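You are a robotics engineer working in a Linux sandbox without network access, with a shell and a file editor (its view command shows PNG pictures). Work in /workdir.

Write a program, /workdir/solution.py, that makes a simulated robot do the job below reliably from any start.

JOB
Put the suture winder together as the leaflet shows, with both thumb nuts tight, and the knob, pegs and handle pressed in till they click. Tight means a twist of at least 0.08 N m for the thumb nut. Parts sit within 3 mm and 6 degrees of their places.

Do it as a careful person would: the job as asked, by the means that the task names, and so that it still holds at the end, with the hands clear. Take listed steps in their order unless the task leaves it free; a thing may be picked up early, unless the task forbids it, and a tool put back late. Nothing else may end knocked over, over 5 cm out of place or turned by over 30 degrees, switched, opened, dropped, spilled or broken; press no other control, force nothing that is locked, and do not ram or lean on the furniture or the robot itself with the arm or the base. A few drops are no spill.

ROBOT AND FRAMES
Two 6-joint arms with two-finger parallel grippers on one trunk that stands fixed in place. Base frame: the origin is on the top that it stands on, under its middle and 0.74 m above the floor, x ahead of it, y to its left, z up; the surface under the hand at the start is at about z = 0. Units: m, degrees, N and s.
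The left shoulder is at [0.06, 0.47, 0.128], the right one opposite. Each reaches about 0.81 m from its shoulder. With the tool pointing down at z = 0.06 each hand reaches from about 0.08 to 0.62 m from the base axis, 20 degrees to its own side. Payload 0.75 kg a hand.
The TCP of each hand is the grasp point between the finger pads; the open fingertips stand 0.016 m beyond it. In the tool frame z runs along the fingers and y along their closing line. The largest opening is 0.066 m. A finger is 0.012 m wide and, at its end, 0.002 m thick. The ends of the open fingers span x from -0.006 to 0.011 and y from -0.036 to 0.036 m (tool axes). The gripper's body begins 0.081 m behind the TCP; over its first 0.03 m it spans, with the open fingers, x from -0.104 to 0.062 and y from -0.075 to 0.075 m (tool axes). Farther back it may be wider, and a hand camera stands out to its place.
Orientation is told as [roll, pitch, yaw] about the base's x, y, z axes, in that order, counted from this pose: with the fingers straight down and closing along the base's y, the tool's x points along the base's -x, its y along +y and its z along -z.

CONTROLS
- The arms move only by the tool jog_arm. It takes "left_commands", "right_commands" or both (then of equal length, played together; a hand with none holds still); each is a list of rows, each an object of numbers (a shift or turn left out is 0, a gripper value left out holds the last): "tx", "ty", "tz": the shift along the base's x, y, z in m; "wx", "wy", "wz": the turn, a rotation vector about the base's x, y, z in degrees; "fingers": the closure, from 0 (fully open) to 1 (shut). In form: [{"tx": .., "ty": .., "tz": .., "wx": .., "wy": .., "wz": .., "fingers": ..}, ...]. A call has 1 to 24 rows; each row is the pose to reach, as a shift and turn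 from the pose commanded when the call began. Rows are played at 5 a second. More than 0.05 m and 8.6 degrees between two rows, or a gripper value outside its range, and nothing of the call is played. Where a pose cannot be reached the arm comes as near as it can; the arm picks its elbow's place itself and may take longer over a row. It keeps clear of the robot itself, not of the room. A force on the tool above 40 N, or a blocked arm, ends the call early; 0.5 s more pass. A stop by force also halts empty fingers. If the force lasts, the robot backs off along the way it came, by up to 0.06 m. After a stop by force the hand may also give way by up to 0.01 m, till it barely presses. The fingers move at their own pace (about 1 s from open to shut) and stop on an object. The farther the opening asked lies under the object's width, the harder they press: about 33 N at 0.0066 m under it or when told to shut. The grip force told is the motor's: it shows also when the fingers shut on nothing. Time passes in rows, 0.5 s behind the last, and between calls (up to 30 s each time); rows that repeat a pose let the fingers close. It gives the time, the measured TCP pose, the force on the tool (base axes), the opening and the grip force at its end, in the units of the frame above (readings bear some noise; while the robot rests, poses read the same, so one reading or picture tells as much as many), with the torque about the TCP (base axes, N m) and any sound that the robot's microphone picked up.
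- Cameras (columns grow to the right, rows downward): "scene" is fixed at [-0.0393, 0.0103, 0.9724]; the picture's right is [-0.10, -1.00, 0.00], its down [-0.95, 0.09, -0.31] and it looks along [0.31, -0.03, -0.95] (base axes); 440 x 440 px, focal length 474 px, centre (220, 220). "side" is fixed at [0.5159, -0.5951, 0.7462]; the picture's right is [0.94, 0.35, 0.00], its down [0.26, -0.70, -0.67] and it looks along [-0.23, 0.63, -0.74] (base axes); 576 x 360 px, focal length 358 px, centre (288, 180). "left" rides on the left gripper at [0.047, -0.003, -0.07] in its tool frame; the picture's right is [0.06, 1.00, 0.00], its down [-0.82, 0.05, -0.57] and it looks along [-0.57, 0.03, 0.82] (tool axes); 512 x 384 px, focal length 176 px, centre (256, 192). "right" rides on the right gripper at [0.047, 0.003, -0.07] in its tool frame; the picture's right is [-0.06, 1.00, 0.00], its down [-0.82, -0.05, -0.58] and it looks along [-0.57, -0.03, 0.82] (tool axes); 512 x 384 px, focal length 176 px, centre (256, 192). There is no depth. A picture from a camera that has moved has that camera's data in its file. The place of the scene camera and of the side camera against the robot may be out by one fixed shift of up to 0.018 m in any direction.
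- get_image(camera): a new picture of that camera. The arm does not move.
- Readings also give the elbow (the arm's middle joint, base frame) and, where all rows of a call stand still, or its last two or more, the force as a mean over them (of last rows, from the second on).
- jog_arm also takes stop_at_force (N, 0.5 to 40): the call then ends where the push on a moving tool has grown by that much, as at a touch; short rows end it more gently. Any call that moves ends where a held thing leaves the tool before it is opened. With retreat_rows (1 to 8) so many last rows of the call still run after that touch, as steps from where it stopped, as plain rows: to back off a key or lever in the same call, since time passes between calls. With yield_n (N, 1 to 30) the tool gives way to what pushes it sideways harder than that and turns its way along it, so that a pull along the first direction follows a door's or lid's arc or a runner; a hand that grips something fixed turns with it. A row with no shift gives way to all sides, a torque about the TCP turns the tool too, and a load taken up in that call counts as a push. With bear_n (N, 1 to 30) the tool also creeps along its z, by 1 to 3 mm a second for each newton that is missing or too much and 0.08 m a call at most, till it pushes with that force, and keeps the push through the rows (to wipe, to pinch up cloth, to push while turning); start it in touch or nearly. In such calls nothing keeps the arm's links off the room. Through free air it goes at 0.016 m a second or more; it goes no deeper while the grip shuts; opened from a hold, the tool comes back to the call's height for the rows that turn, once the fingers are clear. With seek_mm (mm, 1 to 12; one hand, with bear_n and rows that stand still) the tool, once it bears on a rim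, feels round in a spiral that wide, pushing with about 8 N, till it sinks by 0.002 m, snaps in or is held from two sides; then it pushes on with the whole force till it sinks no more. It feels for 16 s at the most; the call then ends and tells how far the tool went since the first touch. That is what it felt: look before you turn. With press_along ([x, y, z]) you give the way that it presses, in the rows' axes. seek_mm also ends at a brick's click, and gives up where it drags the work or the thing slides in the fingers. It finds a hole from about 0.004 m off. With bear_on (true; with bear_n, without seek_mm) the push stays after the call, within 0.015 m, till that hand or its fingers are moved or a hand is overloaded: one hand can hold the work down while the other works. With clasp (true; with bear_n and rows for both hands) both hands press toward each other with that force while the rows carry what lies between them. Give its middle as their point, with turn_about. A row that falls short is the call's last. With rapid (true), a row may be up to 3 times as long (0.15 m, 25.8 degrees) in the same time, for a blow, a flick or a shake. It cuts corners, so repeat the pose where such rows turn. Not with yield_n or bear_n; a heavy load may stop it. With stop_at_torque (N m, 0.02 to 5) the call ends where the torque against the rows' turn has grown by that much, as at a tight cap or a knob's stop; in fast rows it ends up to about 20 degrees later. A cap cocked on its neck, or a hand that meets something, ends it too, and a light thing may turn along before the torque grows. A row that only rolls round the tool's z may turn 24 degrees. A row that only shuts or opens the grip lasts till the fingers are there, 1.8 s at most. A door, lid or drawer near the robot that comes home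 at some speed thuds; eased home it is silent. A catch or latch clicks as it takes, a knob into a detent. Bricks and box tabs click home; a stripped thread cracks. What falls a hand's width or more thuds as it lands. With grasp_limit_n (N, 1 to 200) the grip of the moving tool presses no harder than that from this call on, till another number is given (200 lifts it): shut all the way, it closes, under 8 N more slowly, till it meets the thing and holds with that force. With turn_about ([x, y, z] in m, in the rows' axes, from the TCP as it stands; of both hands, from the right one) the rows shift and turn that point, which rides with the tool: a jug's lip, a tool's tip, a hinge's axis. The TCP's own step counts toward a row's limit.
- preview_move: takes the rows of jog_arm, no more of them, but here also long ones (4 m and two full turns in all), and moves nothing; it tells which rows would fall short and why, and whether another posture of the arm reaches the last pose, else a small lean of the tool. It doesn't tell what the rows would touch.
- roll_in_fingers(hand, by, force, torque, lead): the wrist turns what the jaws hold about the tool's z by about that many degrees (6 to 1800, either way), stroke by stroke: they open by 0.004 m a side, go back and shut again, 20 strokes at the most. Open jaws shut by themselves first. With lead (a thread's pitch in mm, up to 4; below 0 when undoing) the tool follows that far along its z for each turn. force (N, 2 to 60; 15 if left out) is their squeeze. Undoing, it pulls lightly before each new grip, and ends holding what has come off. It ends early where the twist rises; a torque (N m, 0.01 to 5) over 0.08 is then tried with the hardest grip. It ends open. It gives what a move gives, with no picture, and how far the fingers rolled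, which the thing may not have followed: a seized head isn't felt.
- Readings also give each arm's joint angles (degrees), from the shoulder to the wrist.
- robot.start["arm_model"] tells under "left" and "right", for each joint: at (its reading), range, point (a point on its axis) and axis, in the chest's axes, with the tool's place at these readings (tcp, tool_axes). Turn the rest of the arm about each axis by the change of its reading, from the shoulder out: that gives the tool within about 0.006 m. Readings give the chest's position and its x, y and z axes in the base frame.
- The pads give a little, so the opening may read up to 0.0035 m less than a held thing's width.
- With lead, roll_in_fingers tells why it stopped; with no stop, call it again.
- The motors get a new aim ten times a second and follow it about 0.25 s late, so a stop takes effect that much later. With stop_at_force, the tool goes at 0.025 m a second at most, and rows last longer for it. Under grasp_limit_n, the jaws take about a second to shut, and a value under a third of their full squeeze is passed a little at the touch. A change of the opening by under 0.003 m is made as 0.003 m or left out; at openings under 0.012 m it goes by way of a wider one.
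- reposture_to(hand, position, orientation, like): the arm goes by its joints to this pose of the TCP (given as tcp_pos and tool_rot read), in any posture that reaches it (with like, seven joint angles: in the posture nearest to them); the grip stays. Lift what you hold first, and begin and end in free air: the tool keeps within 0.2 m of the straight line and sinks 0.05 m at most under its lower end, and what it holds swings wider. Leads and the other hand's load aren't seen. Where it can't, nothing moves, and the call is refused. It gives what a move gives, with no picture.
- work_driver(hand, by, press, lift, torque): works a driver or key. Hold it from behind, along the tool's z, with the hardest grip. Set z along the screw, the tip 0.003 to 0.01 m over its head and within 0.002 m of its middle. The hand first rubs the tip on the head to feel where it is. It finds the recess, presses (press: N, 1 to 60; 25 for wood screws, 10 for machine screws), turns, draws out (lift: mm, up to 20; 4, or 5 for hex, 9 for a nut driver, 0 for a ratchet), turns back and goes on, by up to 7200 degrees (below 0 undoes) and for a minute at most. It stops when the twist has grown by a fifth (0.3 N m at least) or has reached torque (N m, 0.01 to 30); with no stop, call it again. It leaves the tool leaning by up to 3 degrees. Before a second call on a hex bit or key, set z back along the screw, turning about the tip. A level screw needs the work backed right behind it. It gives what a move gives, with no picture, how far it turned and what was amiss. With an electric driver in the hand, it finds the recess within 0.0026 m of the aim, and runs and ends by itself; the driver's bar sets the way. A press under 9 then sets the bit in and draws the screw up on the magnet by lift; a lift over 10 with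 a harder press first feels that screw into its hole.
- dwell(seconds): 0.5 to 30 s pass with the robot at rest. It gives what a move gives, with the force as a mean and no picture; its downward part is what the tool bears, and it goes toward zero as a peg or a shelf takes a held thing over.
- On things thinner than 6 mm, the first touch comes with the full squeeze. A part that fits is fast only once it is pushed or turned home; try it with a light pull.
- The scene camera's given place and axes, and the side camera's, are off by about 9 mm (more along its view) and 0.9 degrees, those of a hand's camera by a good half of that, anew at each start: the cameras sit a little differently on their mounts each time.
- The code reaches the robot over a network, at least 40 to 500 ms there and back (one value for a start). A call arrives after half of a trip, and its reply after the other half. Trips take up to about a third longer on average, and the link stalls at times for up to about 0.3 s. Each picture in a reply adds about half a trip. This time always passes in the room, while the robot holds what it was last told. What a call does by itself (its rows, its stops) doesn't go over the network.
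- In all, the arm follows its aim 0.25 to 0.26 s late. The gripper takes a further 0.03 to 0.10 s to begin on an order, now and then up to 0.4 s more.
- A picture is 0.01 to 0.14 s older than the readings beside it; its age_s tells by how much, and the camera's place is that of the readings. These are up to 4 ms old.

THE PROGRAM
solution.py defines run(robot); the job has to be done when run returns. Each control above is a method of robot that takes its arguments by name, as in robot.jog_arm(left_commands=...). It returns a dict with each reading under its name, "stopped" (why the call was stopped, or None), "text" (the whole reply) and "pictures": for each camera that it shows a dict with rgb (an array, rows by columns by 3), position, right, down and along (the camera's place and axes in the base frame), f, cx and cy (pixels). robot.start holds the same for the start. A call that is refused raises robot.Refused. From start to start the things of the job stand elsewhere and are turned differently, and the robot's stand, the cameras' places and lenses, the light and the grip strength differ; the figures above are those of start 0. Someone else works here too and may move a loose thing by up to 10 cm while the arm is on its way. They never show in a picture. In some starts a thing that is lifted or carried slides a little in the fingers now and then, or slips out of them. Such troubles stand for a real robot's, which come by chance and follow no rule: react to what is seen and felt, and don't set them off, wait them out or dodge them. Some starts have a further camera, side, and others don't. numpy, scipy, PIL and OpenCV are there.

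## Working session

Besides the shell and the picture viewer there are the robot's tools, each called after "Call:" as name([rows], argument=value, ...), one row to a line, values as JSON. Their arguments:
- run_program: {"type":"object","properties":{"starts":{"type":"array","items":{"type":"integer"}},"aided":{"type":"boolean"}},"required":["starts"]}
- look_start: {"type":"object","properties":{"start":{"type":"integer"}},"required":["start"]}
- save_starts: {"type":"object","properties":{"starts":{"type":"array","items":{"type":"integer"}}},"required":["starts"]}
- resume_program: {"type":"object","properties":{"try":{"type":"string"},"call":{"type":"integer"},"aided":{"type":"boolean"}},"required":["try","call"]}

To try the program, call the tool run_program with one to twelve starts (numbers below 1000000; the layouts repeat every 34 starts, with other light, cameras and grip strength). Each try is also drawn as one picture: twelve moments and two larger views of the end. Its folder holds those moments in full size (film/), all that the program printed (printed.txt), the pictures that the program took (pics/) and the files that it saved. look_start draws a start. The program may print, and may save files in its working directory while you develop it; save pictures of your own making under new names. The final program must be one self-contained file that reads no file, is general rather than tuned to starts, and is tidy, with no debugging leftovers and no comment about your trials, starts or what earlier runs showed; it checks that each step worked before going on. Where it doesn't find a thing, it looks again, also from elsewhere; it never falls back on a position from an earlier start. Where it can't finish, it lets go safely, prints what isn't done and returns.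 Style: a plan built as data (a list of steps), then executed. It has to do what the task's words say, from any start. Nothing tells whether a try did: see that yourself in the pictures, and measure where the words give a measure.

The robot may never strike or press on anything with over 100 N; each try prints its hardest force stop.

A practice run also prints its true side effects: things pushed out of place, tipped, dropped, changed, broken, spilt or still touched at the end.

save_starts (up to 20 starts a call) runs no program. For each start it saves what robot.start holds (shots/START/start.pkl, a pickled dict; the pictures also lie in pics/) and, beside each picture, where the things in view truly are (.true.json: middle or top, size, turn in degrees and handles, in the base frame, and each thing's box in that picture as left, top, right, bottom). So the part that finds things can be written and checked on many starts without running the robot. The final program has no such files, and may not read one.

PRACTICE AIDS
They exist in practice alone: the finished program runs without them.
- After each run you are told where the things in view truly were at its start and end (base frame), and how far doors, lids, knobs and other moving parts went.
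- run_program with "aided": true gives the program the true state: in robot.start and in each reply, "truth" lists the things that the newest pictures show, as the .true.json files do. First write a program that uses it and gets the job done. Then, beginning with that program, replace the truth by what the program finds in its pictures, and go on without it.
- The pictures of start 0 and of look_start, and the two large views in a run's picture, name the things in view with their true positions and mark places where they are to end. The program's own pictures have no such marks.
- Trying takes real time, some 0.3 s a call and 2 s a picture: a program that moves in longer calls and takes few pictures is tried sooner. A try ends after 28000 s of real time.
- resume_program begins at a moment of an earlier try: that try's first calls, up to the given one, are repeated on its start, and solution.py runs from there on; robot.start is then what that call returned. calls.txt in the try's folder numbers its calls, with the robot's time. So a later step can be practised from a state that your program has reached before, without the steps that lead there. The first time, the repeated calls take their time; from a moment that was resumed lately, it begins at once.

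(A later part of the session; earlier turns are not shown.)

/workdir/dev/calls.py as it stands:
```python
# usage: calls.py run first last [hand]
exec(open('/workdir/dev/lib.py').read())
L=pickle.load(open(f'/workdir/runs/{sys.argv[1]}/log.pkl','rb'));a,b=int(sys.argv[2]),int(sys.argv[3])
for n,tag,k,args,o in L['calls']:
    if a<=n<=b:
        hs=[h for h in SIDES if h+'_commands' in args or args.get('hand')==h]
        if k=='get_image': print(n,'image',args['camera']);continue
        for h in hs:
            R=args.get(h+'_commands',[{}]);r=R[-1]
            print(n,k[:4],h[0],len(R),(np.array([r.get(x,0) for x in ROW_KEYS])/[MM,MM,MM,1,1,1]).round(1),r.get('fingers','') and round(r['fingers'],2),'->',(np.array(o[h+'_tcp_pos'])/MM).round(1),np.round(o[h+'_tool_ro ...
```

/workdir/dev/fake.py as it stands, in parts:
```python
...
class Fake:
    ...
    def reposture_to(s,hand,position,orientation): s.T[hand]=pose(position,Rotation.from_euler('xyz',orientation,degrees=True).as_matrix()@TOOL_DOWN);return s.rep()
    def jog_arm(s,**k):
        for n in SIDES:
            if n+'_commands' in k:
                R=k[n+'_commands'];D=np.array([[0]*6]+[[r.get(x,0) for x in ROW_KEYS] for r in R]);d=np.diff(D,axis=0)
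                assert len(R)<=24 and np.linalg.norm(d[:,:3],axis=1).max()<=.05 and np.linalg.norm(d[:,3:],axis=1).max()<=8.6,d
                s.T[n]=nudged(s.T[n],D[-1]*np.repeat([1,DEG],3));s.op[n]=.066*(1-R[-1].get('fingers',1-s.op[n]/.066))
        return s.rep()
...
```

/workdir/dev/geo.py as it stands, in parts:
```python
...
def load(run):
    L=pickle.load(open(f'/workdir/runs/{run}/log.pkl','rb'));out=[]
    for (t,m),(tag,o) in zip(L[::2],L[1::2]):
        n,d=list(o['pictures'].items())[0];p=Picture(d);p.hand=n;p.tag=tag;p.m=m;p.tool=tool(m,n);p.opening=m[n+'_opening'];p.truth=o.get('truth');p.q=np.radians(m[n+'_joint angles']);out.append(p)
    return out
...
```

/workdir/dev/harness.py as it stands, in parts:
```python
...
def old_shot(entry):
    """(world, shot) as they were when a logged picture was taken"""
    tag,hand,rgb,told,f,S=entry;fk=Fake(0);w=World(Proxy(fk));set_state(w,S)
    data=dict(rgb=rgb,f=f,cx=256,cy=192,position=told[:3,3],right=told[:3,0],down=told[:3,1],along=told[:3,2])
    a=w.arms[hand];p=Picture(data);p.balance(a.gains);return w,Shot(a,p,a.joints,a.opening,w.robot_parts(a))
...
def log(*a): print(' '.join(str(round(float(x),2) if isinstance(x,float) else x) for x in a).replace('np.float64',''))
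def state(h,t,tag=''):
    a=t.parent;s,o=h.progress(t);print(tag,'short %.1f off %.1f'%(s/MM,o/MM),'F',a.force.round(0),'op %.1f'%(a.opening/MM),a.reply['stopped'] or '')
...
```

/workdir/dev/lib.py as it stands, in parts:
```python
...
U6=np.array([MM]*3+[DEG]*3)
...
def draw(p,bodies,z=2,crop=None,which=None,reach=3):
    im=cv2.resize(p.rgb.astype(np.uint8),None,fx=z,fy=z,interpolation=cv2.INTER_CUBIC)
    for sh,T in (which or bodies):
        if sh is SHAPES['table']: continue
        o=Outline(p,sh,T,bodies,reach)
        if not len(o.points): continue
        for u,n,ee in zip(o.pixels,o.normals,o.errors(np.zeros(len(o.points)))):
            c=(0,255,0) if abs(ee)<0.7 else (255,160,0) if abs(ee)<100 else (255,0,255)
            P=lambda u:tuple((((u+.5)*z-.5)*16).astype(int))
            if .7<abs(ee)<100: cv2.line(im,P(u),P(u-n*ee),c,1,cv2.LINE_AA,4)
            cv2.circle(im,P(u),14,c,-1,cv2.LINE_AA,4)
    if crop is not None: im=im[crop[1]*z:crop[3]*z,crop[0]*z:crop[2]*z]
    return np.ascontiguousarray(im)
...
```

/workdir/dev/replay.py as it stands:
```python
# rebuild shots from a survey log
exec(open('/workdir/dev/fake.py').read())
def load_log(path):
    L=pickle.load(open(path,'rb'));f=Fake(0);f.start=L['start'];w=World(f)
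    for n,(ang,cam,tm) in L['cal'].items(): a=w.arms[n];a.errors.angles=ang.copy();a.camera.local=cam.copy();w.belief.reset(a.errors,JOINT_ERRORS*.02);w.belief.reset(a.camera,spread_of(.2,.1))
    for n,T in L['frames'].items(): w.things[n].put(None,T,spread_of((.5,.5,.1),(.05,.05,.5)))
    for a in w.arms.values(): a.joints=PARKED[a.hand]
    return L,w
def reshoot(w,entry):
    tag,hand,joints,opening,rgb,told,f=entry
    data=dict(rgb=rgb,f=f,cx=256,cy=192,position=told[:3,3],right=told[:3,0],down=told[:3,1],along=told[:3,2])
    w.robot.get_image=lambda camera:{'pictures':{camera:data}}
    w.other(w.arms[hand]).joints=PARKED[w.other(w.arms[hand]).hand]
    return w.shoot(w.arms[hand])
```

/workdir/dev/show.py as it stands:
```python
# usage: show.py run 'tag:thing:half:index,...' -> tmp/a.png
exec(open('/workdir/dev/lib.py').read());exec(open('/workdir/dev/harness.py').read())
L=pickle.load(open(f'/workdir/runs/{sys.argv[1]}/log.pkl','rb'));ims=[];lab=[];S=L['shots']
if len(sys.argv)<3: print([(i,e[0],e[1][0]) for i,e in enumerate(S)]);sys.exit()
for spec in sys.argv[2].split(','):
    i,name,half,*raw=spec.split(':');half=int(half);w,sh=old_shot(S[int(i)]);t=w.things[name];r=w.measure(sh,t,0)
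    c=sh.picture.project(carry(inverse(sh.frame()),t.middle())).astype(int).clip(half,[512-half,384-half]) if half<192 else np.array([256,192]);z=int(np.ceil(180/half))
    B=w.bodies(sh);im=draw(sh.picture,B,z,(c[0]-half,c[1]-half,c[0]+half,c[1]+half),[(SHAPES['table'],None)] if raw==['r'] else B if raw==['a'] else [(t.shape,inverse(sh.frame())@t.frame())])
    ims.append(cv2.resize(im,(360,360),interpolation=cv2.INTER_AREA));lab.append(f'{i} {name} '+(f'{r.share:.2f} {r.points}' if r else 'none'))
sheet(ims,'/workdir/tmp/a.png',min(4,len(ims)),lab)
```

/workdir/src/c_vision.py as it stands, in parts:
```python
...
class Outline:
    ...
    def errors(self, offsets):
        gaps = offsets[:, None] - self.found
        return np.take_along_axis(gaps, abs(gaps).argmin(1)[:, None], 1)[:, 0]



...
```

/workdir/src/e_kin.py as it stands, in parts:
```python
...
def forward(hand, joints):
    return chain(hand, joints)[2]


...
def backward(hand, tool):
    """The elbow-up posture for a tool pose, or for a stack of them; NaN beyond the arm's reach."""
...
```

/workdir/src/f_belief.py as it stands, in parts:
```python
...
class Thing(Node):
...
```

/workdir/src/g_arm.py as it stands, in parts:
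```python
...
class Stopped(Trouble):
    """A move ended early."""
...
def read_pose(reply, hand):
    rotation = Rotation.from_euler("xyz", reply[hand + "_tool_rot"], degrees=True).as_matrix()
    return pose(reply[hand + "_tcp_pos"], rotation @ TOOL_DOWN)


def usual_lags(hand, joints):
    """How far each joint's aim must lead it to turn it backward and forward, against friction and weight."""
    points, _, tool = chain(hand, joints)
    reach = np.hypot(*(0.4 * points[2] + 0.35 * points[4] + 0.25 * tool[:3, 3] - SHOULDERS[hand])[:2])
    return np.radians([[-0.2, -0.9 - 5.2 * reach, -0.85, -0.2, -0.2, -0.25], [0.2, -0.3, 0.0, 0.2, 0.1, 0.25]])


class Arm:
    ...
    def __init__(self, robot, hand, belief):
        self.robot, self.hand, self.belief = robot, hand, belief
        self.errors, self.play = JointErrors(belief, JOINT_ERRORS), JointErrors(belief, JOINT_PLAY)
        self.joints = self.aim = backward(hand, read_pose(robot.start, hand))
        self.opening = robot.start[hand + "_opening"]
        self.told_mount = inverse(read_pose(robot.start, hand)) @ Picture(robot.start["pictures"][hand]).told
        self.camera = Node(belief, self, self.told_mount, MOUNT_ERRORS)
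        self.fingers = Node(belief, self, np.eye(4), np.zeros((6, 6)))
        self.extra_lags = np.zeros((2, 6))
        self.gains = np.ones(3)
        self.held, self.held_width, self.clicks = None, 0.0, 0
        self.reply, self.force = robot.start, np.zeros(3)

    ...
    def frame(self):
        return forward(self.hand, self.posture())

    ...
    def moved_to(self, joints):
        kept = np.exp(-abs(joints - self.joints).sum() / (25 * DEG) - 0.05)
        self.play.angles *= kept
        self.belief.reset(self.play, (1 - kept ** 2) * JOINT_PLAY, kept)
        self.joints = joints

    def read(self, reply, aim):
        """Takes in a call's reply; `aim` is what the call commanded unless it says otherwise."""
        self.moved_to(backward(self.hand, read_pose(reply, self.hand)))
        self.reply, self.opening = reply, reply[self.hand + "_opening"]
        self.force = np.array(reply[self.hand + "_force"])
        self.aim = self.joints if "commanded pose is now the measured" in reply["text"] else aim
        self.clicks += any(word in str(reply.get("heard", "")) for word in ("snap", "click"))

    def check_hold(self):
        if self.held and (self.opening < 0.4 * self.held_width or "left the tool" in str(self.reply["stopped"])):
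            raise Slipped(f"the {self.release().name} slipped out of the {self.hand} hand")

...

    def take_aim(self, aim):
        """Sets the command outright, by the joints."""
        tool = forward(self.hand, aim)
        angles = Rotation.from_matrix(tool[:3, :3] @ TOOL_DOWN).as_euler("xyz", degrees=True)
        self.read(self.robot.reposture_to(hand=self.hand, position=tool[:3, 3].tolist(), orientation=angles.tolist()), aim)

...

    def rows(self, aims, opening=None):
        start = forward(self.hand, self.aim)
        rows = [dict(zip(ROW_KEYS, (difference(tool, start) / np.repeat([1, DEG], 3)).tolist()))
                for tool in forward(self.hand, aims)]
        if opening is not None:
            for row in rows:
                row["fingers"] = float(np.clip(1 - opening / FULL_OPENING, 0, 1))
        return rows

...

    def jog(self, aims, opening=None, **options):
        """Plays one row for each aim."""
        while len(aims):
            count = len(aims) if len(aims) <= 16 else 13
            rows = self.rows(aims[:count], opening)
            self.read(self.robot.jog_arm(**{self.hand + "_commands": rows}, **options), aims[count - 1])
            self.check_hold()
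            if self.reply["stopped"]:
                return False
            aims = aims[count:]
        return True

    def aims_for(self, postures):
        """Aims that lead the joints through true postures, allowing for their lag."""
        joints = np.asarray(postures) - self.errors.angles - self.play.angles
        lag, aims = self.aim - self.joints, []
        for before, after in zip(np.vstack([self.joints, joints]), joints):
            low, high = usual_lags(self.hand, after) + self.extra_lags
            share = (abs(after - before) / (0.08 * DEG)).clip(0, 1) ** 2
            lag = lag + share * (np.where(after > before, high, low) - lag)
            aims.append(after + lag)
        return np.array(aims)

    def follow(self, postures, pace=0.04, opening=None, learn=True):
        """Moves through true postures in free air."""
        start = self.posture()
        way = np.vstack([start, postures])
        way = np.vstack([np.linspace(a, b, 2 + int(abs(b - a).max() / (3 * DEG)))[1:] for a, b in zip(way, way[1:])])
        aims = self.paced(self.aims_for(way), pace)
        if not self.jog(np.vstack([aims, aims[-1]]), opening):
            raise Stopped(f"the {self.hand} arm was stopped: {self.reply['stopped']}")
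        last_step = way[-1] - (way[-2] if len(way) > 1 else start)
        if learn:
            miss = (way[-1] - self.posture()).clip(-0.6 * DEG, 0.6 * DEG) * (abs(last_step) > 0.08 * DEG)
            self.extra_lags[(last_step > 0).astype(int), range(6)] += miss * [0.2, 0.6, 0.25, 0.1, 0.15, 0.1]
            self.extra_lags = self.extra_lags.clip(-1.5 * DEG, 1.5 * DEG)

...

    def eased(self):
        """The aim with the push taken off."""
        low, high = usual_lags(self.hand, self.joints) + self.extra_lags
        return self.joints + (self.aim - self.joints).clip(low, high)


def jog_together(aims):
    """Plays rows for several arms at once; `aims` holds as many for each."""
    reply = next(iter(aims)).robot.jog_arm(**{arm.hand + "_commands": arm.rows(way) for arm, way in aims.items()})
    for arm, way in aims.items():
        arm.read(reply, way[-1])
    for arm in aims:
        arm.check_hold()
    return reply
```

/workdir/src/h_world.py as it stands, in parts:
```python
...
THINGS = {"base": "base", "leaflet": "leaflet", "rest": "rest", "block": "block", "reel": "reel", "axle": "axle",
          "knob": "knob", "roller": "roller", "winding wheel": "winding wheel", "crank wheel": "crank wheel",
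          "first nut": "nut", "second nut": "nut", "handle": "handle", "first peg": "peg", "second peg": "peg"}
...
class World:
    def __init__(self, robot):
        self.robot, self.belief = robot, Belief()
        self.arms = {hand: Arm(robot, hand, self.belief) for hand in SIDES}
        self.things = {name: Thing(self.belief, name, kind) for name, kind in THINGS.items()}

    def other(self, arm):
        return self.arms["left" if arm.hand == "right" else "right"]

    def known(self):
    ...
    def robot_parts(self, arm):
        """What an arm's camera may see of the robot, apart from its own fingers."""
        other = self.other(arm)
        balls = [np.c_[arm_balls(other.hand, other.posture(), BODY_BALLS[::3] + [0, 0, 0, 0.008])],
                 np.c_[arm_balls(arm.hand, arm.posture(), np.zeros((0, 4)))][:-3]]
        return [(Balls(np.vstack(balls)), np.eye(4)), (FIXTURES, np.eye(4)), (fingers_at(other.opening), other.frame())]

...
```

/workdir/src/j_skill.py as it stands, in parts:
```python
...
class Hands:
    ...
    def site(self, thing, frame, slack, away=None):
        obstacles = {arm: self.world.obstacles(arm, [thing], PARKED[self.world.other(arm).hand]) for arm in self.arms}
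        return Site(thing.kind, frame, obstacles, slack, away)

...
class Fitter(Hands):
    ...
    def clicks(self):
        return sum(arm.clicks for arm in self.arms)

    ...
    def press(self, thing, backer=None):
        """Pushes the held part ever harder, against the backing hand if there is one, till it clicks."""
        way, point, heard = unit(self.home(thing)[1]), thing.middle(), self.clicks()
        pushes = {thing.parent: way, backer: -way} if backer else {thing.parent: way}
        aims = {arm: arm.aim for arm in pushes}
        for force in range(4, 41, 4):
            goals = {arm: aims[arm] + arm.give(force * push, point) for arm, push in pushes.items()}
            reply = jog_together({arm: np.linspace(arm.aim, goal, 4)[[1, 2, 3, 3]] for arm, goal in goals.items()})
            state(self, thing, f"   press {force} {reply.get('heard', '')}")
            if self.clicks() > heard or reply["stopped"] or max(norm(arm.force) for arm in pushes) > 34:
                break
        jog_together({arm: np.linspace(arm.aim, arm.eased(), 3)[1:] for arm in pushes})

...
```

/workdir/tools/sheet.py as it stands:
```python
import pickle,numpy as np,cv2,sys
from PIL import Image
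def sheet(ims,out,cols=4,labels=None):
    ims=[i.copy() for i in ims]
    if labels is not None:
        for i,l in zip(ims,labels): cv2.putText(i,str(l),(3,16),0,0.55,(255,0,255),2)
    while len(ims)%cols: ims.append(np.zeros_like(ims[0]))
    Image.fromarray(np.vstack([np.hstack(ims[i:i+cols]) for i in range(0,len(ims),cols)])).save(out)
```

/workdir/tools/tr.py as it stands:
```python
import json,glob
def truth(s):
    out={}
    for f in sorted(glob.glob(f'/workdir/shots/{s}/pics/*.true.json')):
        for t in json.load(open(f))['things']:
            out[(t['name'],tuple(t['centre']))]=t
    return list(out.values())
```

View /workdir/tmp/a.png

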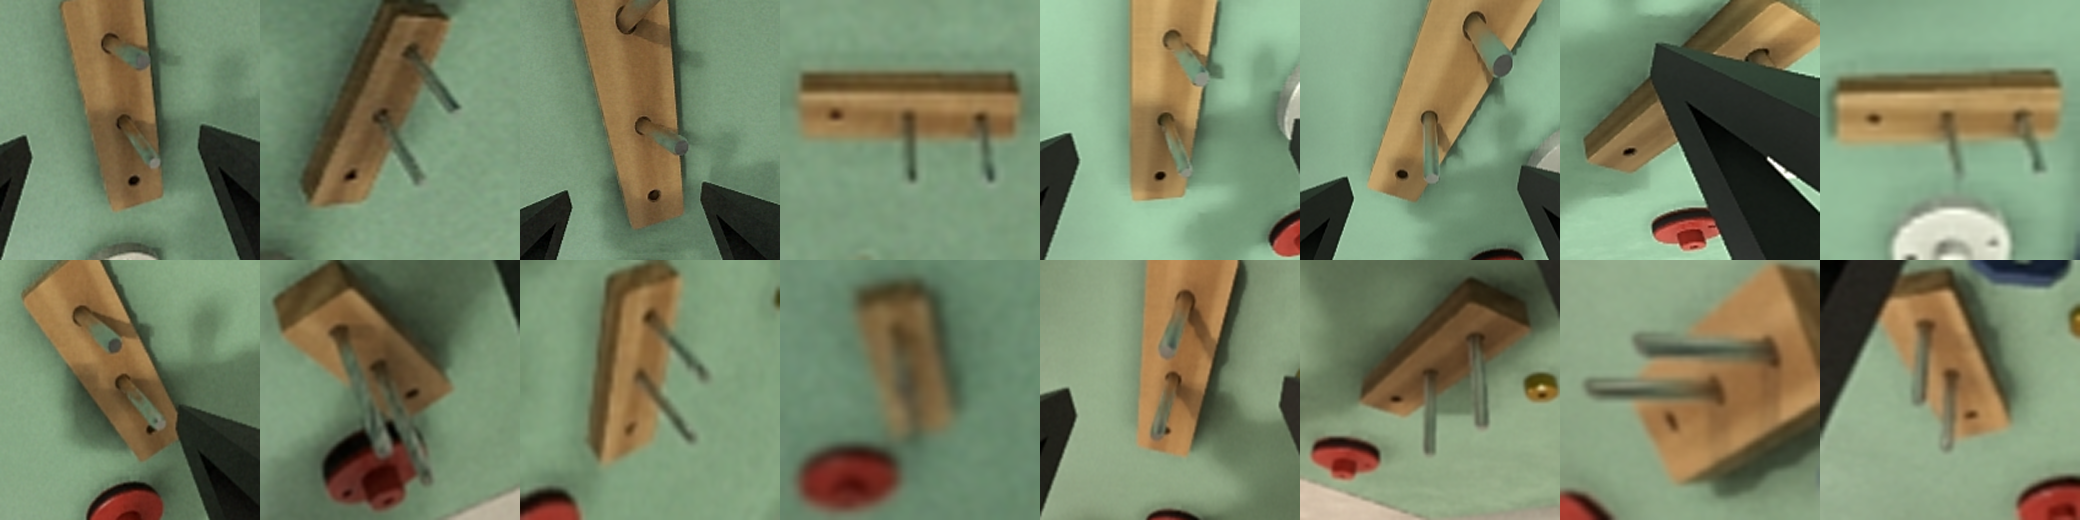

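```bash
cd /workdir && sed -i "s/if sh is SHAPES\['table'\]: continue/if sh is SHAPES['table'] or isinstance(sh,Balls): continue/" dev/lib.py && python3 dev/show.py 021_start3 '54:winding wheel:150:a,55:winding wheel:150:a,74:winding wheel:150:a,76:winding wheel:150:a' && python3 - <<'EOF'
exec(open('/workdir/dev/lib.py').read());exec(open('/workdir/dev/harness.py').read())
L=pickle.load(open(f'/workdir/runs/021_start3/log.pkl','rb'))
for i in (17,30,45,52,53,54,55,56,57,58,73,74,75,76):
    w,sh=old_shot(L['shots'][i]);a=w.arms['right'];t=w.things['winding wheel']
    print(i,sh.arm.hand,a.errors.angles/DEG,a.frame()[:3,3]/MM,t.frame()[:3,3]/MM,np.sqrt(np.diag(w.belief.covariance)[t.slot])/U6, a.camera.local[:3,3]/MM)
EOF
```

```text
17 right [ 0.91  0.61 -0.38 -2.16 -0.81 -2.48] [267.79 -46.69 194.94] [0. 0. 0.] [0. 0. 0. 0. 0. 0.] [ 41.77   7.85 -62.67]
30 left [ 0.79  0.57 -0.32 -2.16 -0.84 -2.57] [ 300.03 -439.19  331.34] [ 456.15 -228.02   -0.18] [0.44 0.38 0.25 0.1  0.1  0.53] [ 41.82   7.79 -62.64]
45 right [ 0.75  0.64 -0.41 -2.16 -0.78 -2.55] [354.41  47.73 126.32] [ 456.51 -228.15   -0.15] [0.43 0.37 0.25 0.1  0.1  0.53] [ 41.89   7.72 -62.62]
52 left [ 0.77  0.74 -0.57 -2.17 -0.71 -2.54] [ 303.5  -436.99  341.78] [ 456.74 -227.91   -0.15] [0.42 0.37 0.25 0.1  0.1  0.53] [ 41.91   7.7  -62.61]
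53 right [ 0.78  0.74 -0.57 -2.17 -0.71 -2.53] [ 472.74 -255.25  114.66] [ 456.73 -227.87   -0.15] [0.42 0.37 0.25 0.1  0.1  0.53] [ 41.91   7.7  -62.61]
54 right [ 0.78  0.74 -0.57 -2.17 -0.7  -2.53] [ 452.64 -224.78   88.36] [ 456.78 -227.57   -0.48] [0.31 0.32 0.25 0.1  0.1  0.3 ] [ 41.9    7.71 -62.62]
55 right [ 0.78  0.73 -0.58 -2.17 -0.69 -2.54] [ 456.01 -220.8    68.16] [ 456.08 -227.7    -0.35] [0.3  0.31 0.29 0.26 0.26 0.27] [ 41.91   7.7  -62.62]
56 right [ 0.77  0.73 -0.58 -2.17 -0.68 -2.54] [ 447.82 -191.98  118.1 ] [ 456.43 -227.5    -0.3 ] [0.33 0.34 0.3  0.26 0.28 0.24] [ 41.91   7.7  -62.62]
57 right [ 0.77  0.73 -0.58 -2.17 -0.68 -2.53] [ 455.42 -225.14   87.87] [ 455.9  -227.49   -0.22] [0.28 0.27 0.26 0.1  0.1  0.3 ] [ 41.91   7.67 -62.63]
58 right [ 0.77  0.72 -0.58 -2.17 -0.67 -2.53] [ 455.2  -226.04   60.6 ] [ 456.18 -227.6    -0.3 ] [0.29 0.3  0.29 0.25 0.26 0.25] [ 41.92   7.67 -62.63]
73 right [ 0.74  0.68 -0.55 -2.14 -0.67 -2.56] [ 458.72 -231.66   56.92] [ 455.04 -228.57   -0.69] [0.57 0.56 0.33 0.26 0.27 0.27] [ 41.95   7.64 -62.64]
74 right [ 0.74  0.68 -0.54 -2.14 -0.67 -2.56] [ 456.91 -228.58   84.18] [ 456.9  -226.32   49.03] [1.24 0.47 1.   1.5  3.   1.5 ] [ 41.95   7.64 -62.64]
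75 right [ 0.74  0.68 -0.54 -2.14 -0.67 -2.56] [323.3  -25.23 101.11] [321.75 -23.86  65.8 ] [0.13 0.13 0.17 0.25 0.19 0.2 ] [ 41.94   7.64 -62.64]
76 right [ 0.74  0.69 -0.56 -2.15 -0.66 -2.56] [323.36 -23.11 111.33] [322.58 -20.6   76.24] [0.13 0.11 0.16 0.21 0.19 0.2 ] [ 41.96   7.66 -62.64]
```

View /workdir/tmp/a.png

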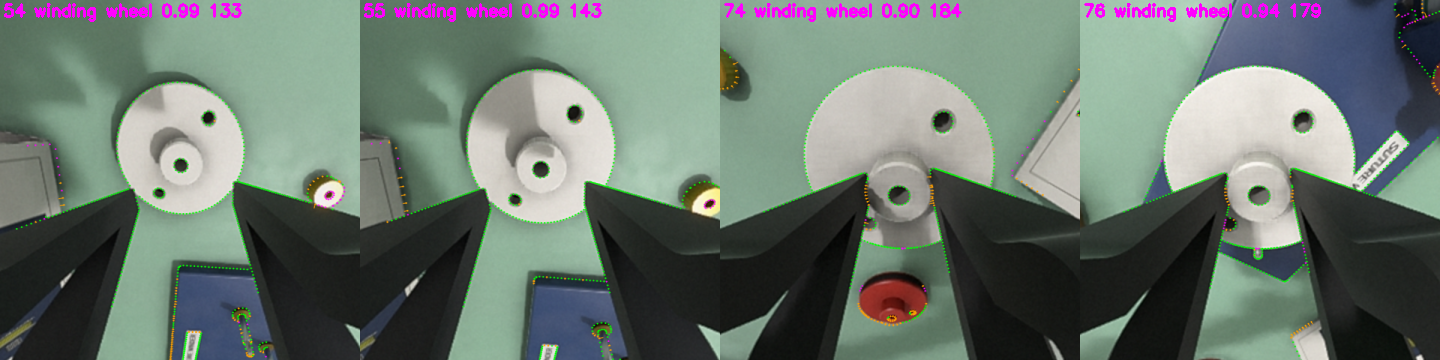

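```bash
cd /workdir && python3 dev/calls.py 021_start3 155 203 | cut -c1-200; python3 - <<'EOF'
import pickle,numpy as np
np.set_printoptions(precision=2,suppress=True,linewidth=200)
L=pickle.load(open(f'/workdir/runs/021_start3/log.pkl','rb'))
for n,tag,k,a,o in L['calls']:
    if 'seek_mm' in a: print(n,o['text'][:100],[l for l in o['text'].split('\n') if 'stopp' in l])
for m in L['moves']:
    if m['hand']=='right' and 120<m['n']<215: print(m['n'],np.degrees(m['a1']-m['j1']),np.degrees(m['x0'][:,1:3]).ravel())
EOF
```

```text
155 jog_ r 3 [-3.5  6.9  0.4  0.3 -0.2  0. ]  -> [366.7  35.4  78.7] [ 20.  29. -79.] F [ -6. -10.   1.] op22.5 t258  
156 image right
157 jog_ r 3 [-1.3  3.7 -3.5 -2.2 -0.  -0.8]  -> [366.7  38.2  74.7] [ 19.  27. -80.] F [ -7. -12.  -2.] op22.5 t259  
158 jog_ r 7 [-0.   1.9 26.9  2.4 -1.1 -0.1]  -> [366.2  40.2  81.1] [ 19.  28. -80.] F [ 1.  1. -4.] op22.5 t261  
159 jog_ r 4 [  2.3  -5.2 -13.4  -1.3   0.3  -0.1]  -> [367.9  39.1  80.4] [ 20.  28. -80.] F [6. 9. 1.] op22.5 t263  
160 jog_ r 7 [ -2.6   8.  -11.5  -1.    0.7   0.2]  -> [365.5  43.2  77.3] [ 19.  27. -80.] F [ -7. -13.  -1.] op22.5 t265  
161 jog_ r 3 [-0.3  4.2  0.1 -0.  -0.   0. ]  -> [365.8  45.8  78.1] [ 19.  27. -80.] F [ -9. -17.  -1.] op22.5 t266  
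162 jog_ r 3 [ 0.4  3.3  0.8  0.3 -0.2 -0. ]  -> [366.   46.3  78.3] [ 19.  27. -80.] F [-11. -19.   4.] op22.5 t267  
163 jog_ r 2 [0. 0. 0. 0. 0. 0.]  -> [365.1  57.8  77.9] [ 19.  26. -81.] F [3. 5. 5.] op22.5 t271  stopped in row 2 (right hand): the force on the tool passed its limit 
164 jog_ l 4 [-1.8 -4.2  1.8 -0.6  0.1 -0. ]  -> [365.8 139.4  83.5] [ 13.  32. 102.] F [ 1.  4. -1.] op22.2 t272  
164 jog_ r 4 [-5.2  4.9  1.7  0.6  0.   0.5]  -> [365.   57.7  77.8] [ 19.  26. -81.] F [3. 0. 6.] op22.5 t272  
165 jog_ l 4 [-1.8 -4.2  1.8 -0.6  0.1 -0. ]  -> [365.8 139.3  83.4] [ 13.  32. 102.] F [3. 7. 2.] op22.2 t274  
165 jog_ r 4 [-5.3  4.9  1.7  0.6  0.   0.5]  -> [365.   57.7  77.9] [ 19.  26. -81.] F [ 2. -7.  3.] op22.5 t274  
166 jog_ l 4 [-1.9 -4.1  1.8 -0.6  0.1 -0. ]  -> [365.7 139.2  83.4] [ 13.  32. 102.] F [-0. 14.  1.] op22.2 t275  
166 jog_ r 4 [-5.4  4.8  1.7  0.6  0.   0.5]  -> [364.9  57.6  77.9] [ 19.  26. -81.] F [ -0. -17.   2.] op22.5 t275  
167 jog_ l 4 [-1.9 -4.1  1.8 -0.5  0.1 -0.1]  -> [365.4 137.9  83.3] [ 13.  32. 102.] F [ 4. 15.  2.] op22.3 t276 snap 
167 jog_ r 4 [-5.4  4.7  1.8  0.6  0.   0.5]  -> [364.6  57.9  78. ] [ 19.  26. -81.] F [  2. -16.   7.] op22.6 t276 snap 
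168 jog_ l 2 [ 7.  13.6 -6.4  2.  -0.8  0.2]  -> [365.5 137.9  83.2] [ 12.  32. 102.] F [2. 1. 3.] op22.3 t277  
168 jog_ r 2 [ 21.  -14.9   2.4  -1.   -0.5  -1.7]  -> [364.7  57.9  77.9] [ 19.  26. -81.] F [-1. -3. -0.] op22.5 t277  
169 jog_ r 2 [0. 0. 0. 0. 0. 0.] 0.52 -> [364.5  60.   79.3] [ 19.  26. -81.] F [ 2.  3. -1.] op31.5 t278  
170 jog_ r 7 [-13.1 -21.3  51.6   1.5  -0.8   0.1]  -> [354.7  43.3 128.3] [ 20.  28. -80.] F [ 8. 13. -1.] op31.5 t280  
171 jog_ l 2 [0. 0. 0. 0. 0. 0.] 0.53 -> [364.8 136.9  83. ] [ 12.  32. 102.] F [-1.  2. -1.] op31.3 t282  
172 jog_ l 6 [ 3.  23.7 36.1  0.4 -0.6 -0.3]  -> [365.8 159.7 109.8] [ 12.  31. 102.] F [-1. -1. -6.] op31.3 t284  
173 image right
174 jog_ l 13 [-36.7 221.4 163.3  17.2 -36.6 -76.9]  -> [334.7 377.5 280.4] [-9.  3. 14.] F [ 0. -0. -5.] op31.3 t287  
175 jog_ l 4 [-42.9  58.3  41.5   8.1  -2.2 -16.1]  -> [292.4 436.5 323.7] [-3. -0. -2.] F [ 0. -1. -6.] op31.3 t288  
176 jog_ r 8 [-144.8 -162.8  -19.3  -37.8   29.7    4.6] 0.0 -> [ 210.8 -119.6  120.6] [-14.  -6. -83.] F [ 6. 11. -1.] op65.5 t291  
177 image right
178 jog_ r 13 [ 115.9 -229.7  170.9   17.9   -6.3   57.8]  -> [ 328.1 -348.5  293.7] [ -0.   8. -25.] F [-0.  1. -6.] op65.5 t294  
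179 jog_ r 6 [-30.2 -86.7  45.4   0.2  -4.9  21.9]  -> [ 297.  -434.1  342.6] [ 3.  3. -3.] F [-0.  1. -7.] op65.5 t296  
180 jog_ l 13 [  -3.8 -478.2 -205.5   -8.   -10.9  -65.6] 0.42 -> [286.  -32.6 119.1] [ -3. -13. -67.] F [-6. 12. -2.] op38.4 t299  
181 jog_ l 4 [-90.9 -73.3 -61.4  -2.1  -1.  -12.1] 0.42 -> [ 198.1 -106.6   57.1] [ -2. -16. -80.] F [-3. 13.  1.] op38.4 t301  
182 image left
183 jog_ l 5 [  0.1  -3.4 -33.    1.2   0.4   0.6]  -> [ 197.1 -111.9   23.6] [ -3. -15. -79.] F [-4. 18.  0.] op38.4 t302  
184 image left
185 jog_ l 3 [  5.3  -4.4 -16.1  -1.5  -1.4  -0.1]  -> [ 200.5 -118.4   17. ] [ -2. -17. -80.] F [-0.  3. 12.] op38.5 t304  
186 jog_ l 2 [ 0.2  1.4 -0.6  0.4  0.5  0.2]  -> [ 200.6 -118.5   17. ] [ -2. -17. -80.] F [ 1. -4. 13.] op38.4 t305  
187 jog_ l 2 [ 0.2 -0.1 -1.1  0.1  0.   0. ]  -> [ 200.6 -118.5   17. ] [ -2. -17. -80.] F [ 2. -4. 14.] op38.4 t306  
188 jog_ l 2 [0. 0. 0. 0. 0. 0.] 1.0 -> [ 193.9 -120.8   17. ] [ -2. -17. -80.] F [-2. -5. 14.] op22.6 t307  
189 jog_ l 10 [ 1.3 -5.2 67.6 -4.5 -1.1  0.1]  -> [ 199.7 -119.6   47.6] [ -2. -18. -79.] F [-0.  0. -6.] op22.5 t310  
190 image left
191 jog_ l 13 [ 64.8 181.3  17.3   8.8   8.6  85.3]  -> [264.9  54.6  82.1] [  2. -10.   5.] F [  5. -11.  -2.] op22.5 t313  
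192 jog_ l 4 [ 8.4 45.4  9.   1.3 -2.5 20.6]  -> [274.1 100.4  94.4] [  3. -13.  26.] F [  5. -11.  -1.] op22.5 t314  
193 image left
194 jog_ l 5 [  7.6 -12.7   7.   -2.8  -2.1   0.6]  -> [280.5  92.6 100.4] [  0. -14.  27.] F [-1.  2. -4.] op22.5 t316  
195 image left
196 jog_ l 9 [ -6.4  11.5 -36.4   4.9   2.6   0.8]  -> [279.7  95.2  93.7] [  1. -14.  27.] F [ 2. -6. 19.] op22.5 t319  
197 jog_ l 6 [-0.3 -2.4 23.6 -2.7 -1.2 -0.1]  -> [278.2  96.7  93.5] [  1. -14.  27.] F [  6. -10.   2.] op22.5 t320  
198 jog_ l 12 [  0.8  -1.9 -26.4   1.7   0.9   0.2]  -> [278.6  96.6  93.2] [  0. -14.  28.] F [-4.  7. 23.] op22.5 t323  
199 jog_ l 2 [0. 0. 0. 0. 0. 0.]  -> [275.9  95.4  67.5] [  1. -15.  28.] F [-2.  5. -3.] op22.5 t335  stopped in row 2 (left hand): it sank and bears again, or is held from
200 jog_ l 2 [0. 0. 0. 0. 0. 0.] 0.52 -> [276.4  95.4  67.6] [  1. -15.  28.] F [-1.  4. -0.] op31.5 t336  
201 jog_ l 8 [-10.5 -13.2  62.7  -3.   -0.7  -0.5]  -> [266.8  84.2 117.1] [ -1. -15.  28.] F [ 0.  1. -6.] op31.5 t338  
202 image left
203 jog_ l 14 [ 26.7 352.8 203.6  -4.8  14.9 -30.5]  -> [299.1 433.2 335.8] [-4.  2. -2.] F [ 7. -2.  4.] op31.5 t342  
163 time: 270.8
left_tcp_pos: [0.3659, 0.1394, 0.0835]
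left_tool_rot: [12.7, 31.9, 102.0]
left_force: [- ['stopped in row 2 (right hand): the force on the tool passed its limit at 40 N (the readings are from after the stop); the commanded pose is now the measured one']
199 time: 334.6
left_tcp_pos: [0.2759, 0.0954, 0.0675]
left_tool_rot: [1.1, -15.3, 27.8]
left_force: [-2 ['stopped in row 2 (left hand): it sank and bears again, or is held from two sides; the commanded pose is now the measured one']
298 time: 473.0
left_tcp_pos: [0.2955, 0.4343, 0.3386]
left_tool_rot: [-4.5, 1.8, -2.0]
left_force: [0.4 ['stopped in row 2 (right hand): it sank and bears again, or is held from two sides; the commanded pose is now the measured one']
137 [ 0.15 -0.71 -0.1   0.56 -0.39 -0.19] [ 0.35 -0.03  0.04  0.19]
139 [ 0.07 -0.28 -0.01  0.29  0.09 -0.1 ] [ 0.35  0.12 -0.23  0.19]
141 [ 0.   -0.14  0.07  0.56 -0.05  0.01] [ 0.35  0.12 -0.08  0.14]
143 [ 0.02 -2.59 -0.7   0.08  0.3  -0.23] [0.35 0.12 0.07 0.12]
145 [-0.21 -0.79 -0.36  0.31 -0.45 -0.44] [0.24 0.13 0.07 0.12]
155 [-0.05 -0.56 -0.59  0.3  -0.2  -0.32] [0.24 0.13 0.07 0.12]
157 [ 0.14 -0.53 -0.83  0.02  0.16  0.03] [0.24 0.16 0.07 0.12]
158 [ 0.06 -2.7  -0.36  0.25 -0.32 -0.32] [ 0.24  0.11 -0.12  0.12]
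159 [-0.12 -1.93  0.3  -0.18 -0.35 -0.12] [ 0.26  0.21 -0.12  0.12]
170 [ 0.18 -1.46  0.5  -0.22  0.49  0.2 ] [ 0.26  0.21 -0.12  0.17]
176 [ 0.26 -0.53  1.05  0.2  -0.37 -0.42] [ 0.62  0.21 -0.12  0.25]
179 [ 0.09 -3.48  4.3  -1.36 -4.25 -0.72] [ 0.98  0.21 -0.12  0.4 ]
204 [ 0.4  -1.31  4.05 -0.9  -4.65 -0.37] [ 0.62  0.21 -0.12  0.4 ]
207 [-0.74 -1.34  3.92  1.62 -5.12 -1.92] [ 0.62  0.21 -0.48  0.55]
209 [-1.2  -0.96  4.17  2.03 -5.18 -2.06] [ 0.62  0.21 -0.84  0.55]
211 [-1.13 -0.69  3.65  2.11 -4.83 -2.35] [ 0.62  0.21 -0.75  0.7 ]
212 [-1.02 -0.64  3.68  1.93 -5.02 -1.98] [ 0.62  0.21 -0.54  0.85]
213 [-1.15 -0.69  3.88  2.17 -5.07 -2.42] [ 0.62  0.21 -0.43  1.  ]
```

```bash
cd /workdir && python3 - <<'EOF'
import pickle,numpy as np
np.set_printoptions(precision=2,suppress=True,linewidth=200)
L=pickle.load(open(f'/workdir/runs/021_start3/log.pkl','rb'))
for m in L['moves']:
    if m['hand']=='left' and 110<m['n']<215: print(m['n'],np.degrees(m['a1']-m['j1']),np.degrees(m['x0'][:,1:3]).ravel(),np.degrees(m['want'][-1]-m['j1']))
EOF
python3 dev/calls.py 021_start3 146 154
```

```text
114 [ 0.16 -1.91 -1.08  0.21  0.22 -0.33] [0.44 0.06 0.2  0.07] [-0.04  0.06 -0.3   0.06 -0.01 -0.16]
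116 [ 0.51 -0.23 -0.26  0.04  0.78  0.53] [ 0.47 -0.01  0.2   0.07] [ 0.32  0.4  -0.33 -0.12  0.55  0.3 ]
119 [-0.11 -1.75  0.12  0.09 -0.4   0.2 ] [ 0.47 -0.01  0.2   0.07] [ 0.12 -0.05  0.06 -0.06 -0.25 -0.06]
121 [ 0.18 -0.23  0.38  0.02 -0.31 -0.28] [ 0.47 -0.01  0.2   0.09] [-0.08 -0.13  0.29 -0.12 -0.14 -0.09]
123 [-0.12  0.04 -0.    0.07 -0.12 -0.05] [ 0.47 -0.01  0.13  0.16] [ 0.08  0.21 -0.16  0.22  0.07 -0.3 ]
125 [-0.09 -1.67 -0.96 -0.2   0.27  0.24] [ 0.47 -0.01  0.26  0.12] [ 0.01  0.02 -0.1  -0.01 -0.04  0.01]
128 [-0.12  0.08 -1.5  -0.05  0.39 -0.09] [ 0.49 -0.04  0.26  0.12] [ 0.08  0.12 -0.61  0.14  0.57  0.11]
130 [ 0.02 -0.15 -0.18  0.09 -0.02  0.03] [ 0.49 -0.04  0.26  0.12] [ 0.14 -0.1  -0.3   0.26  0.15 -0.19]
133 [ 0.23 -2.44 -0.73 -0.1   0.15 -0.03] [ 0.49 -0.04  0.18  0.04] [-0.   -0.08  0.15 -0.2  -0.16  0.08]
134 [ 0.13 -2.49  0.29 -0.28 -0.38  0.29] [ 0.43 -0.    0.18  0.04] [-0.1  -0.13  0.25 -0.1  -0.23  0.09]
136 [ 0.7  -1.25  0.48  0.03 -0.11  0.5 ] [ 0.35 -0.    0.18  0.1 ] [ 0.5  -0.03  0.38 -0.12 -0.4   0.28]
147 [-0.09  0.01 -0.03 -0.56 -0.21  0.13] [ 0.33 -0.    0.18  0.18] [ 0.11  0.13 -0.21 -0.36 -0.02  0.33]
149 [-0.02 -0.01  0.2  -0.76 -0.5   1.  ] [ 0.33 -0.    0.26  0.13] [ 0.17  0.03  0.07 -0.53 -0.31  0.76]
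151 [-0.04 -0.37  0.29 -0.56 -0.43  0.65] [ 0.33 -0.    0.28  0.15] [ 0.11 -0.35  0.14 -0.28 -0.19  0.35]
152 [ 0.23 -1.97  0.01 -0.45 -0.23  0.31] [ 0.33 -0.    0.07  0.19] [-0.08  0.2  -0.18 -0.14  0.04 -0.03]
172 [ 0.31 -2.31 -1.69 -0.14  0.72 -0.41] [ 0.45 -0.    0.07  0.15] [ 0.01 -0.36 -0.84 -0.27  0.52 -0.25]
175 [ 0.24  0.54 -3.98 -0.29  2.4   0.09] [ 0.23 -0.15  0.07  0.15] [-0.05  1.87 -2.98 -0.4   2.12 -0.25]
181 [-0.04  1.   -5.08 -0.39  3.71  0.26] [ 0.59 -0.3   0.07  0.15] [ 0.09  1.23 -3.93 -0.07  3.97 -0.05]
183 [ 0.11  0.4  -4.16 -0.41  3.51  0.27] [ 0.59 -0.45  0.43  0.15] [ 0.24  0.27 -2.86 -0.01  3.14  0.46]
185 [ 0.25  0.5  -2.53 -0.19  1.81  0.42] [ 0.59 -0.6   0.59  0.15] [ 0.13  0.21 -1.08 -0.26  1.98  0.12]
186 [ 0.42  0.74 -2.99 -0.59  2.75  0.52] [ 0.59 -0.75  0.71  0.15] [ 0.13  0.32 -1.39 -0.27  2.29  0.2 ]
187 [ 0.45  0.93 -3.15 -0.62  2.83  0.54] [ 0.59 -0.9   0.91  0.15] [ 0.13  0.32 -1.4  -0.27  2.28  0.2 ]
189 [ 0.44 -1.86 -4.44 -0.23  3.73  0.38] [ 0.59 -1.05  1.1   0.15] [-0.53  0.76 -2.54 -0.13  3.08  0.01]
192 [ 0.8  -2.51 -0.98 -0.72  0.9   1.23] [ 0.95 -1.2   1.1   0.15] [ 0.46 -0.9  -1.13 -0.76  0.17  1.38]
194 [ 0.63 -2.2  -1.52 -0.61  0.14  1.29] [ 0.59 -1.2   1.1  -0.  ] [ 0.08 -0.22  0.53 -0.59  0.22  1.37]
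196 [ 0.71  0.67 -0.04 -1.24  0.65  1.26] [ 0.45 -1.07  1.1  -0.  ] [ 0.11 -0.13 -0.03 -0.86  0.27  0.9 ]
197 [ 0.56 -2.01 -0.76 -1.07  0.99  1.2 ] [ 0.45 -1.07  1.02 -0.01] [ 0.13  0.12 -0.42 -0.63  0.25  0.78]
201 [-0.2  -1.32 -0.64 -0.2   0.56  0.33] [ 0.52 -1.07  1.02 -0.01] [-0.09  0.73  1.28  0.3  -0.21 -0.15]
203 [-0.6  -2.12  2.16  1.14 -1.2   0.61] [ 0.88 -0.92  1.02 -0.01] [-1.06 -1.43  2.17  1.61 -1.94  0.14]
146 jog_ l 13 [  81.8 -240.  -175.4  -18.2   28.3   77.4] 0.48 -> [372.2 199.  159.3] [ 0. 31. 78.] F [2. 0. 4.] op33.6 t250  
147 jog_ l 4 [ -4.7 -38.2 -37.4  -1.   11.2  17. ] 0.48 -> [368.  160.6 121.3] [ 13.  32. 102.] F [ 2. -0.  4.] op33.6 t252  
148 image left
149 jog_ l 4 [ -0.8 -15.1 -25.2  -0.2  -0.3  -0.4]  -> [366.9 145.1  96.9] [ 13.  32. 102.] F [ 2. -0.  4.] op33.6 t253  
150 image left
151 jog_ l 3 [ -1.1  -8.9 -13.8   0.1   0.    0.3]  -> [366.2 135.6  81.1] [ 14.  32. 102.] F [0. 0. 4.] op33.6 t254  
152 jog_ l 3 [ 3.6  1.8 16.3 -1.2 -1.8  0.4]  -> [366.8 136.9  83.8] [ 13.  32. 102.] F [ 9. -7. -1.] op33.6 t256  
153 jog_ l 2 [0. 0. 0. 0. 0. 0.] 1.0 -> [366.1 136.7  83.3] [ 13.  32. 102.] F [ 7. -6.  0.] op22.3 t257  
154 image right
```

```bash
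cd /workdir && python3 - <<'EOF'
p='src/g_arm.py';s=open(p).read()
old=s[s.index('    def read(self, reply, aim):'):s.index('    def check_hold')]
new='''    def read(self, reply, aim):
        """Takes in a call's reply and what the call commanded."""
        self.moved_to(backward(self.hand, read_pose(reply, self.hand)))
        self.reply, self.opening, self.aim = reply, reply[self.hand + "_opening"], aim
        self.force = np.array(reply[self.hand + "_force"])
        self.clicks += any(word in str(reply.get("heard", "")) for word in ("snap", "click"))

'''
s=s.replace(old,new)
old=s[s.index('    def take_aim(self, aim):'):s.index('    def rows(self')]
new='''    def lags(self):
        return usual_lags(self.hand, self.joints) + self.extra_lags

    def take_aim(self, aim):
        """Sets the command outright, by the joints."""
        tool = forward(self.hand, aim)
        angles = Rotation.from_matrix(tool[:3, :3] @ TOOL_DOWN).as_euler("xyz", degrees=True)
        self.read(self.robot.reposture_to(hand=self.hand, position=tool[:3, 3].tolist(), orientation=angles.tolist(),
                                          like=list(self.reply[self.hand + "_joint angles"])), aim)

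    def settle(self, reply):
        """Stops and the robot's own routines shift the command by an unknown amount: sets one that holds still."""
        self.read(reply, self.aim)
        self.take_aim(self.joints + self.lags().mean(0))

    def act(self, tool, **options):
        """Calls one of the robot's own routines."""
        reply = getattr(self.robot, tool)(**options)
        for arm in (self, self.partner)[:1 + ("passed its limit" in str(reply["stopped"]))]:
            arm.settle(reply)
        self.check_hold(reply)
        return reply

'''
s=s.replace(old,new)
s=s.replace('''    def check_hold(self):
        if self.held and (self.opening < 0.4 * self.held_width or "left the tool" in str(self.reply["stopped"])):''','''    def check_hold(self, reply):
        if self.held and (self.opening < 0.4 * self.held_width or "left the tool" in str(reply["stopped"])):''')
old=s[s.index('    def jog(self, aims'):s.index('    def aims_for')]
new='''    def jog(self, aims, opening=None, **options):
        """Plays one row for each aim; gives the reason if it is stopped."""
        while len(aims):
            count = len(aims) if len(aims) <= 16 else 13
            if stopped := jog_together({self: aims[:count]}, opening, **options):
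                return stopped
            aims = aims[count:]
        return None

'''
s=s.replace(old,new)
s=s.replace('''        if not self.jog(np.vstack([aims, aims[-1]]), opening):
            raise Stopped(f"the {self.hand} arm was stopped: {self.reply['stopped']}")''','''        if stopped := self.jog(np.vstack([aims, aims[-1]]), opening):
            raise Stopped(f"the {self.hand} arm {stopped}")''')
old=s[s.index('    def eased(self):'):]
new='''    def eased(self):
        """The aim with the push taken off."""
        return self.joints + (self.aim - self.joints).clip(*self.lags())


def jog_together(aims, opening=None, **options):
    """Plays rows for one arm or both, as many for each; gives the reason if it is stopped."""
    first = next(iter(aims))
    reply = first.robot.jog_arm(**{arm.hand + "_commands": arm.rows(way, opening) for arm, way in aims.items()}, **options)
    if reply["stopped"]:
        for arm in (first, first.partner):
            arm.settle(reply)
    for arm, way in aims.items():
        if not reply["stopped"]:
            arm.read(reply, way[-1])
        arm.check_hold(reply)
    return reply["stopped"]
'''
s=s.replace(old,new)
s=s.replace("self.held, self.held_width, self.clicks = None, 0.0, 0","self.partner, self.held, self.held_width, self.clicks = None, None, 0.0, 0")
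open(p,'w').write(s)
p='src/h_world.py';s=open(p).read()
s=s.replace('''        self.things = {name: Thing(self.belief, name, kind) for name, kind in THINGS.items()}

    def other(self, arm):
        return self.arms["left" if arm.hand == "right" else "right"]
''','''        self.things = {name: Thing(self.belief, name, kind) for name, kind in THINGS.items()}
        for arm, partner in itertools.permutations(self.arms.values()):
            arm.partner = partner
''')
s=s.replace("self.other(arm)","arm.partner")
open(p,'w').write(s)
p='src/j_skill.py';s=open(p).read()
s=s.replace("self.world.other(arm)","arm.partner")
s=s.replace('''reply = jog_together({arm: np.linspace(arm.aim, goal, 4)[[1, 2, 3, 3]] for arm, goal in goals.items()})
            state(self, thing, f"   press {force} {reply.get('heard', '')}")
            if self.clicks() > heard or reply["stopped"] or''','''stopped = jog_together({arm: np.linspace(arm.aim, goal, 4)[[1, 2, 3, 3]] for arm, goal in goals.items()})
            state(self, thing, f"   press {force} {self.clicks()}")
            if self.clicks() > heard or stopped or''')
open(p,'w').write(s)
EOF
sed -i 's/w\.other(w\.arms\[hand\])\.joints=PARKED\[w\.other(w\.arms\[hand\])\.hand\]/w.arms[hand].partner.joints=PARKED[w.arms[hand].partner.hand]/' dev/replay.py; grep -n "other(" src/*.py dev/*.py | head
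```

```text
(no output)
```

Call:
run_program(starts=[3], aided=true)

```text
start 3: the program ran to its end; ended at 1166 s after 559 calls; force stops 0; side effects: wd handle is still touched; picture: runs/022_start3/film.png
truly, at the start (base frame, m): winder base middle [0.345, 0.009, 0.04], turned -85.0 degrees; yellow line reel middle [0.428, 0.32, 0.055], turned -55.0 degrees; reel axle middle [0.339, 0.351, 0.022], turned -175.0 degrees; guide roller middle [0.198, -0.123, 0.01], turned 66.0 degrees; winding wheel middle [0.453, -0.228, 0.014], turned -114.0 degrees; crank wheel middle [0.497, -0.383, 0.014], turned -15.0 degrees; axle knob middle [0.336, 0.277, 0.022], turned 176.0 degrees; thumb nut middle [0.118, -0.277, 0.006], turned -16.0 degrees; thumb nut middle [0.342, -0.224, 0.006], turned 110.0 degrees; winding peg middle [0.217, -0.191, 0.038], turned -63.0 degrees; winding peg middle [0.237, -0.231, 0.038], turned -63.0 degrees; crank handle middle [0.386, -0.359, 0.008], turned -80.0 degrees; peg block middle [0.237, -0.231, 0.009], turned -63.0 degrees; leaflet middle [0.633, -0.008, 0.133], turned -89.0 degrees; spool rest middle [0.388, 0.322, 0.017], turned -94.0 degrees
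truly, at the end (base frame, m): winder base middle [0.345, 0.009, 0.04], turned -85.0 degrees; yellow line reel middle [0.363, 0.098, 0.061], turned 5.0 degrees; reel axle middle [0.362, 0.099, 0.066], turned 5.0 degrees; guide roller middle [0.279, 0.092, 0.062], turned 93.0 degrees; winding wheel middle [0.313, -0.024, 0.032], turned -157.0 degrees; crank wheel middle [0.365, -0.082, 0.032], turned 28.0 degrees; axle knob middle [0.365, 0.07, 0.066], turned 5.0 degrees; thumb nut middle [0.313, -0.024, 0.059], turned 51.0 degrees; thumb nut middle [0.365, -0.082, 0.058], turned 1.0 degrees; winding peg middle [0.217, -0.191, 0.038], turned -63.0 degrees; winding peg middle [0.237, -0.231, 0.038], turned -63.0 degrees; crank handle middle [0.388, -0.099, 0.053], turned -120.0 degrees; peg block middle [0.237, -0.231, 0.009], turned -63.0 degrees; leaflet middle [0.633, -0.008, 0.133], turned -89.0 degrees; spool rest middle [0.387, 0.323, 0.017], turned -94.0 degrees
Mishap with the handle: the handle sticks.
Mishap with the handle: the handle sticks.
Mishap with the handle: the handle sticks.
Mishap with the handle: the handle sticks.
Mishap with the handle: the handle sticks.
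Giving up: the handle won't go into its place.
Not done: mount the handle, mount the first peg, mount the second peg.
The right hand isn't clear: there is no place to put the handle down.
calls 559 shots 142 real 687 cpu 78
```

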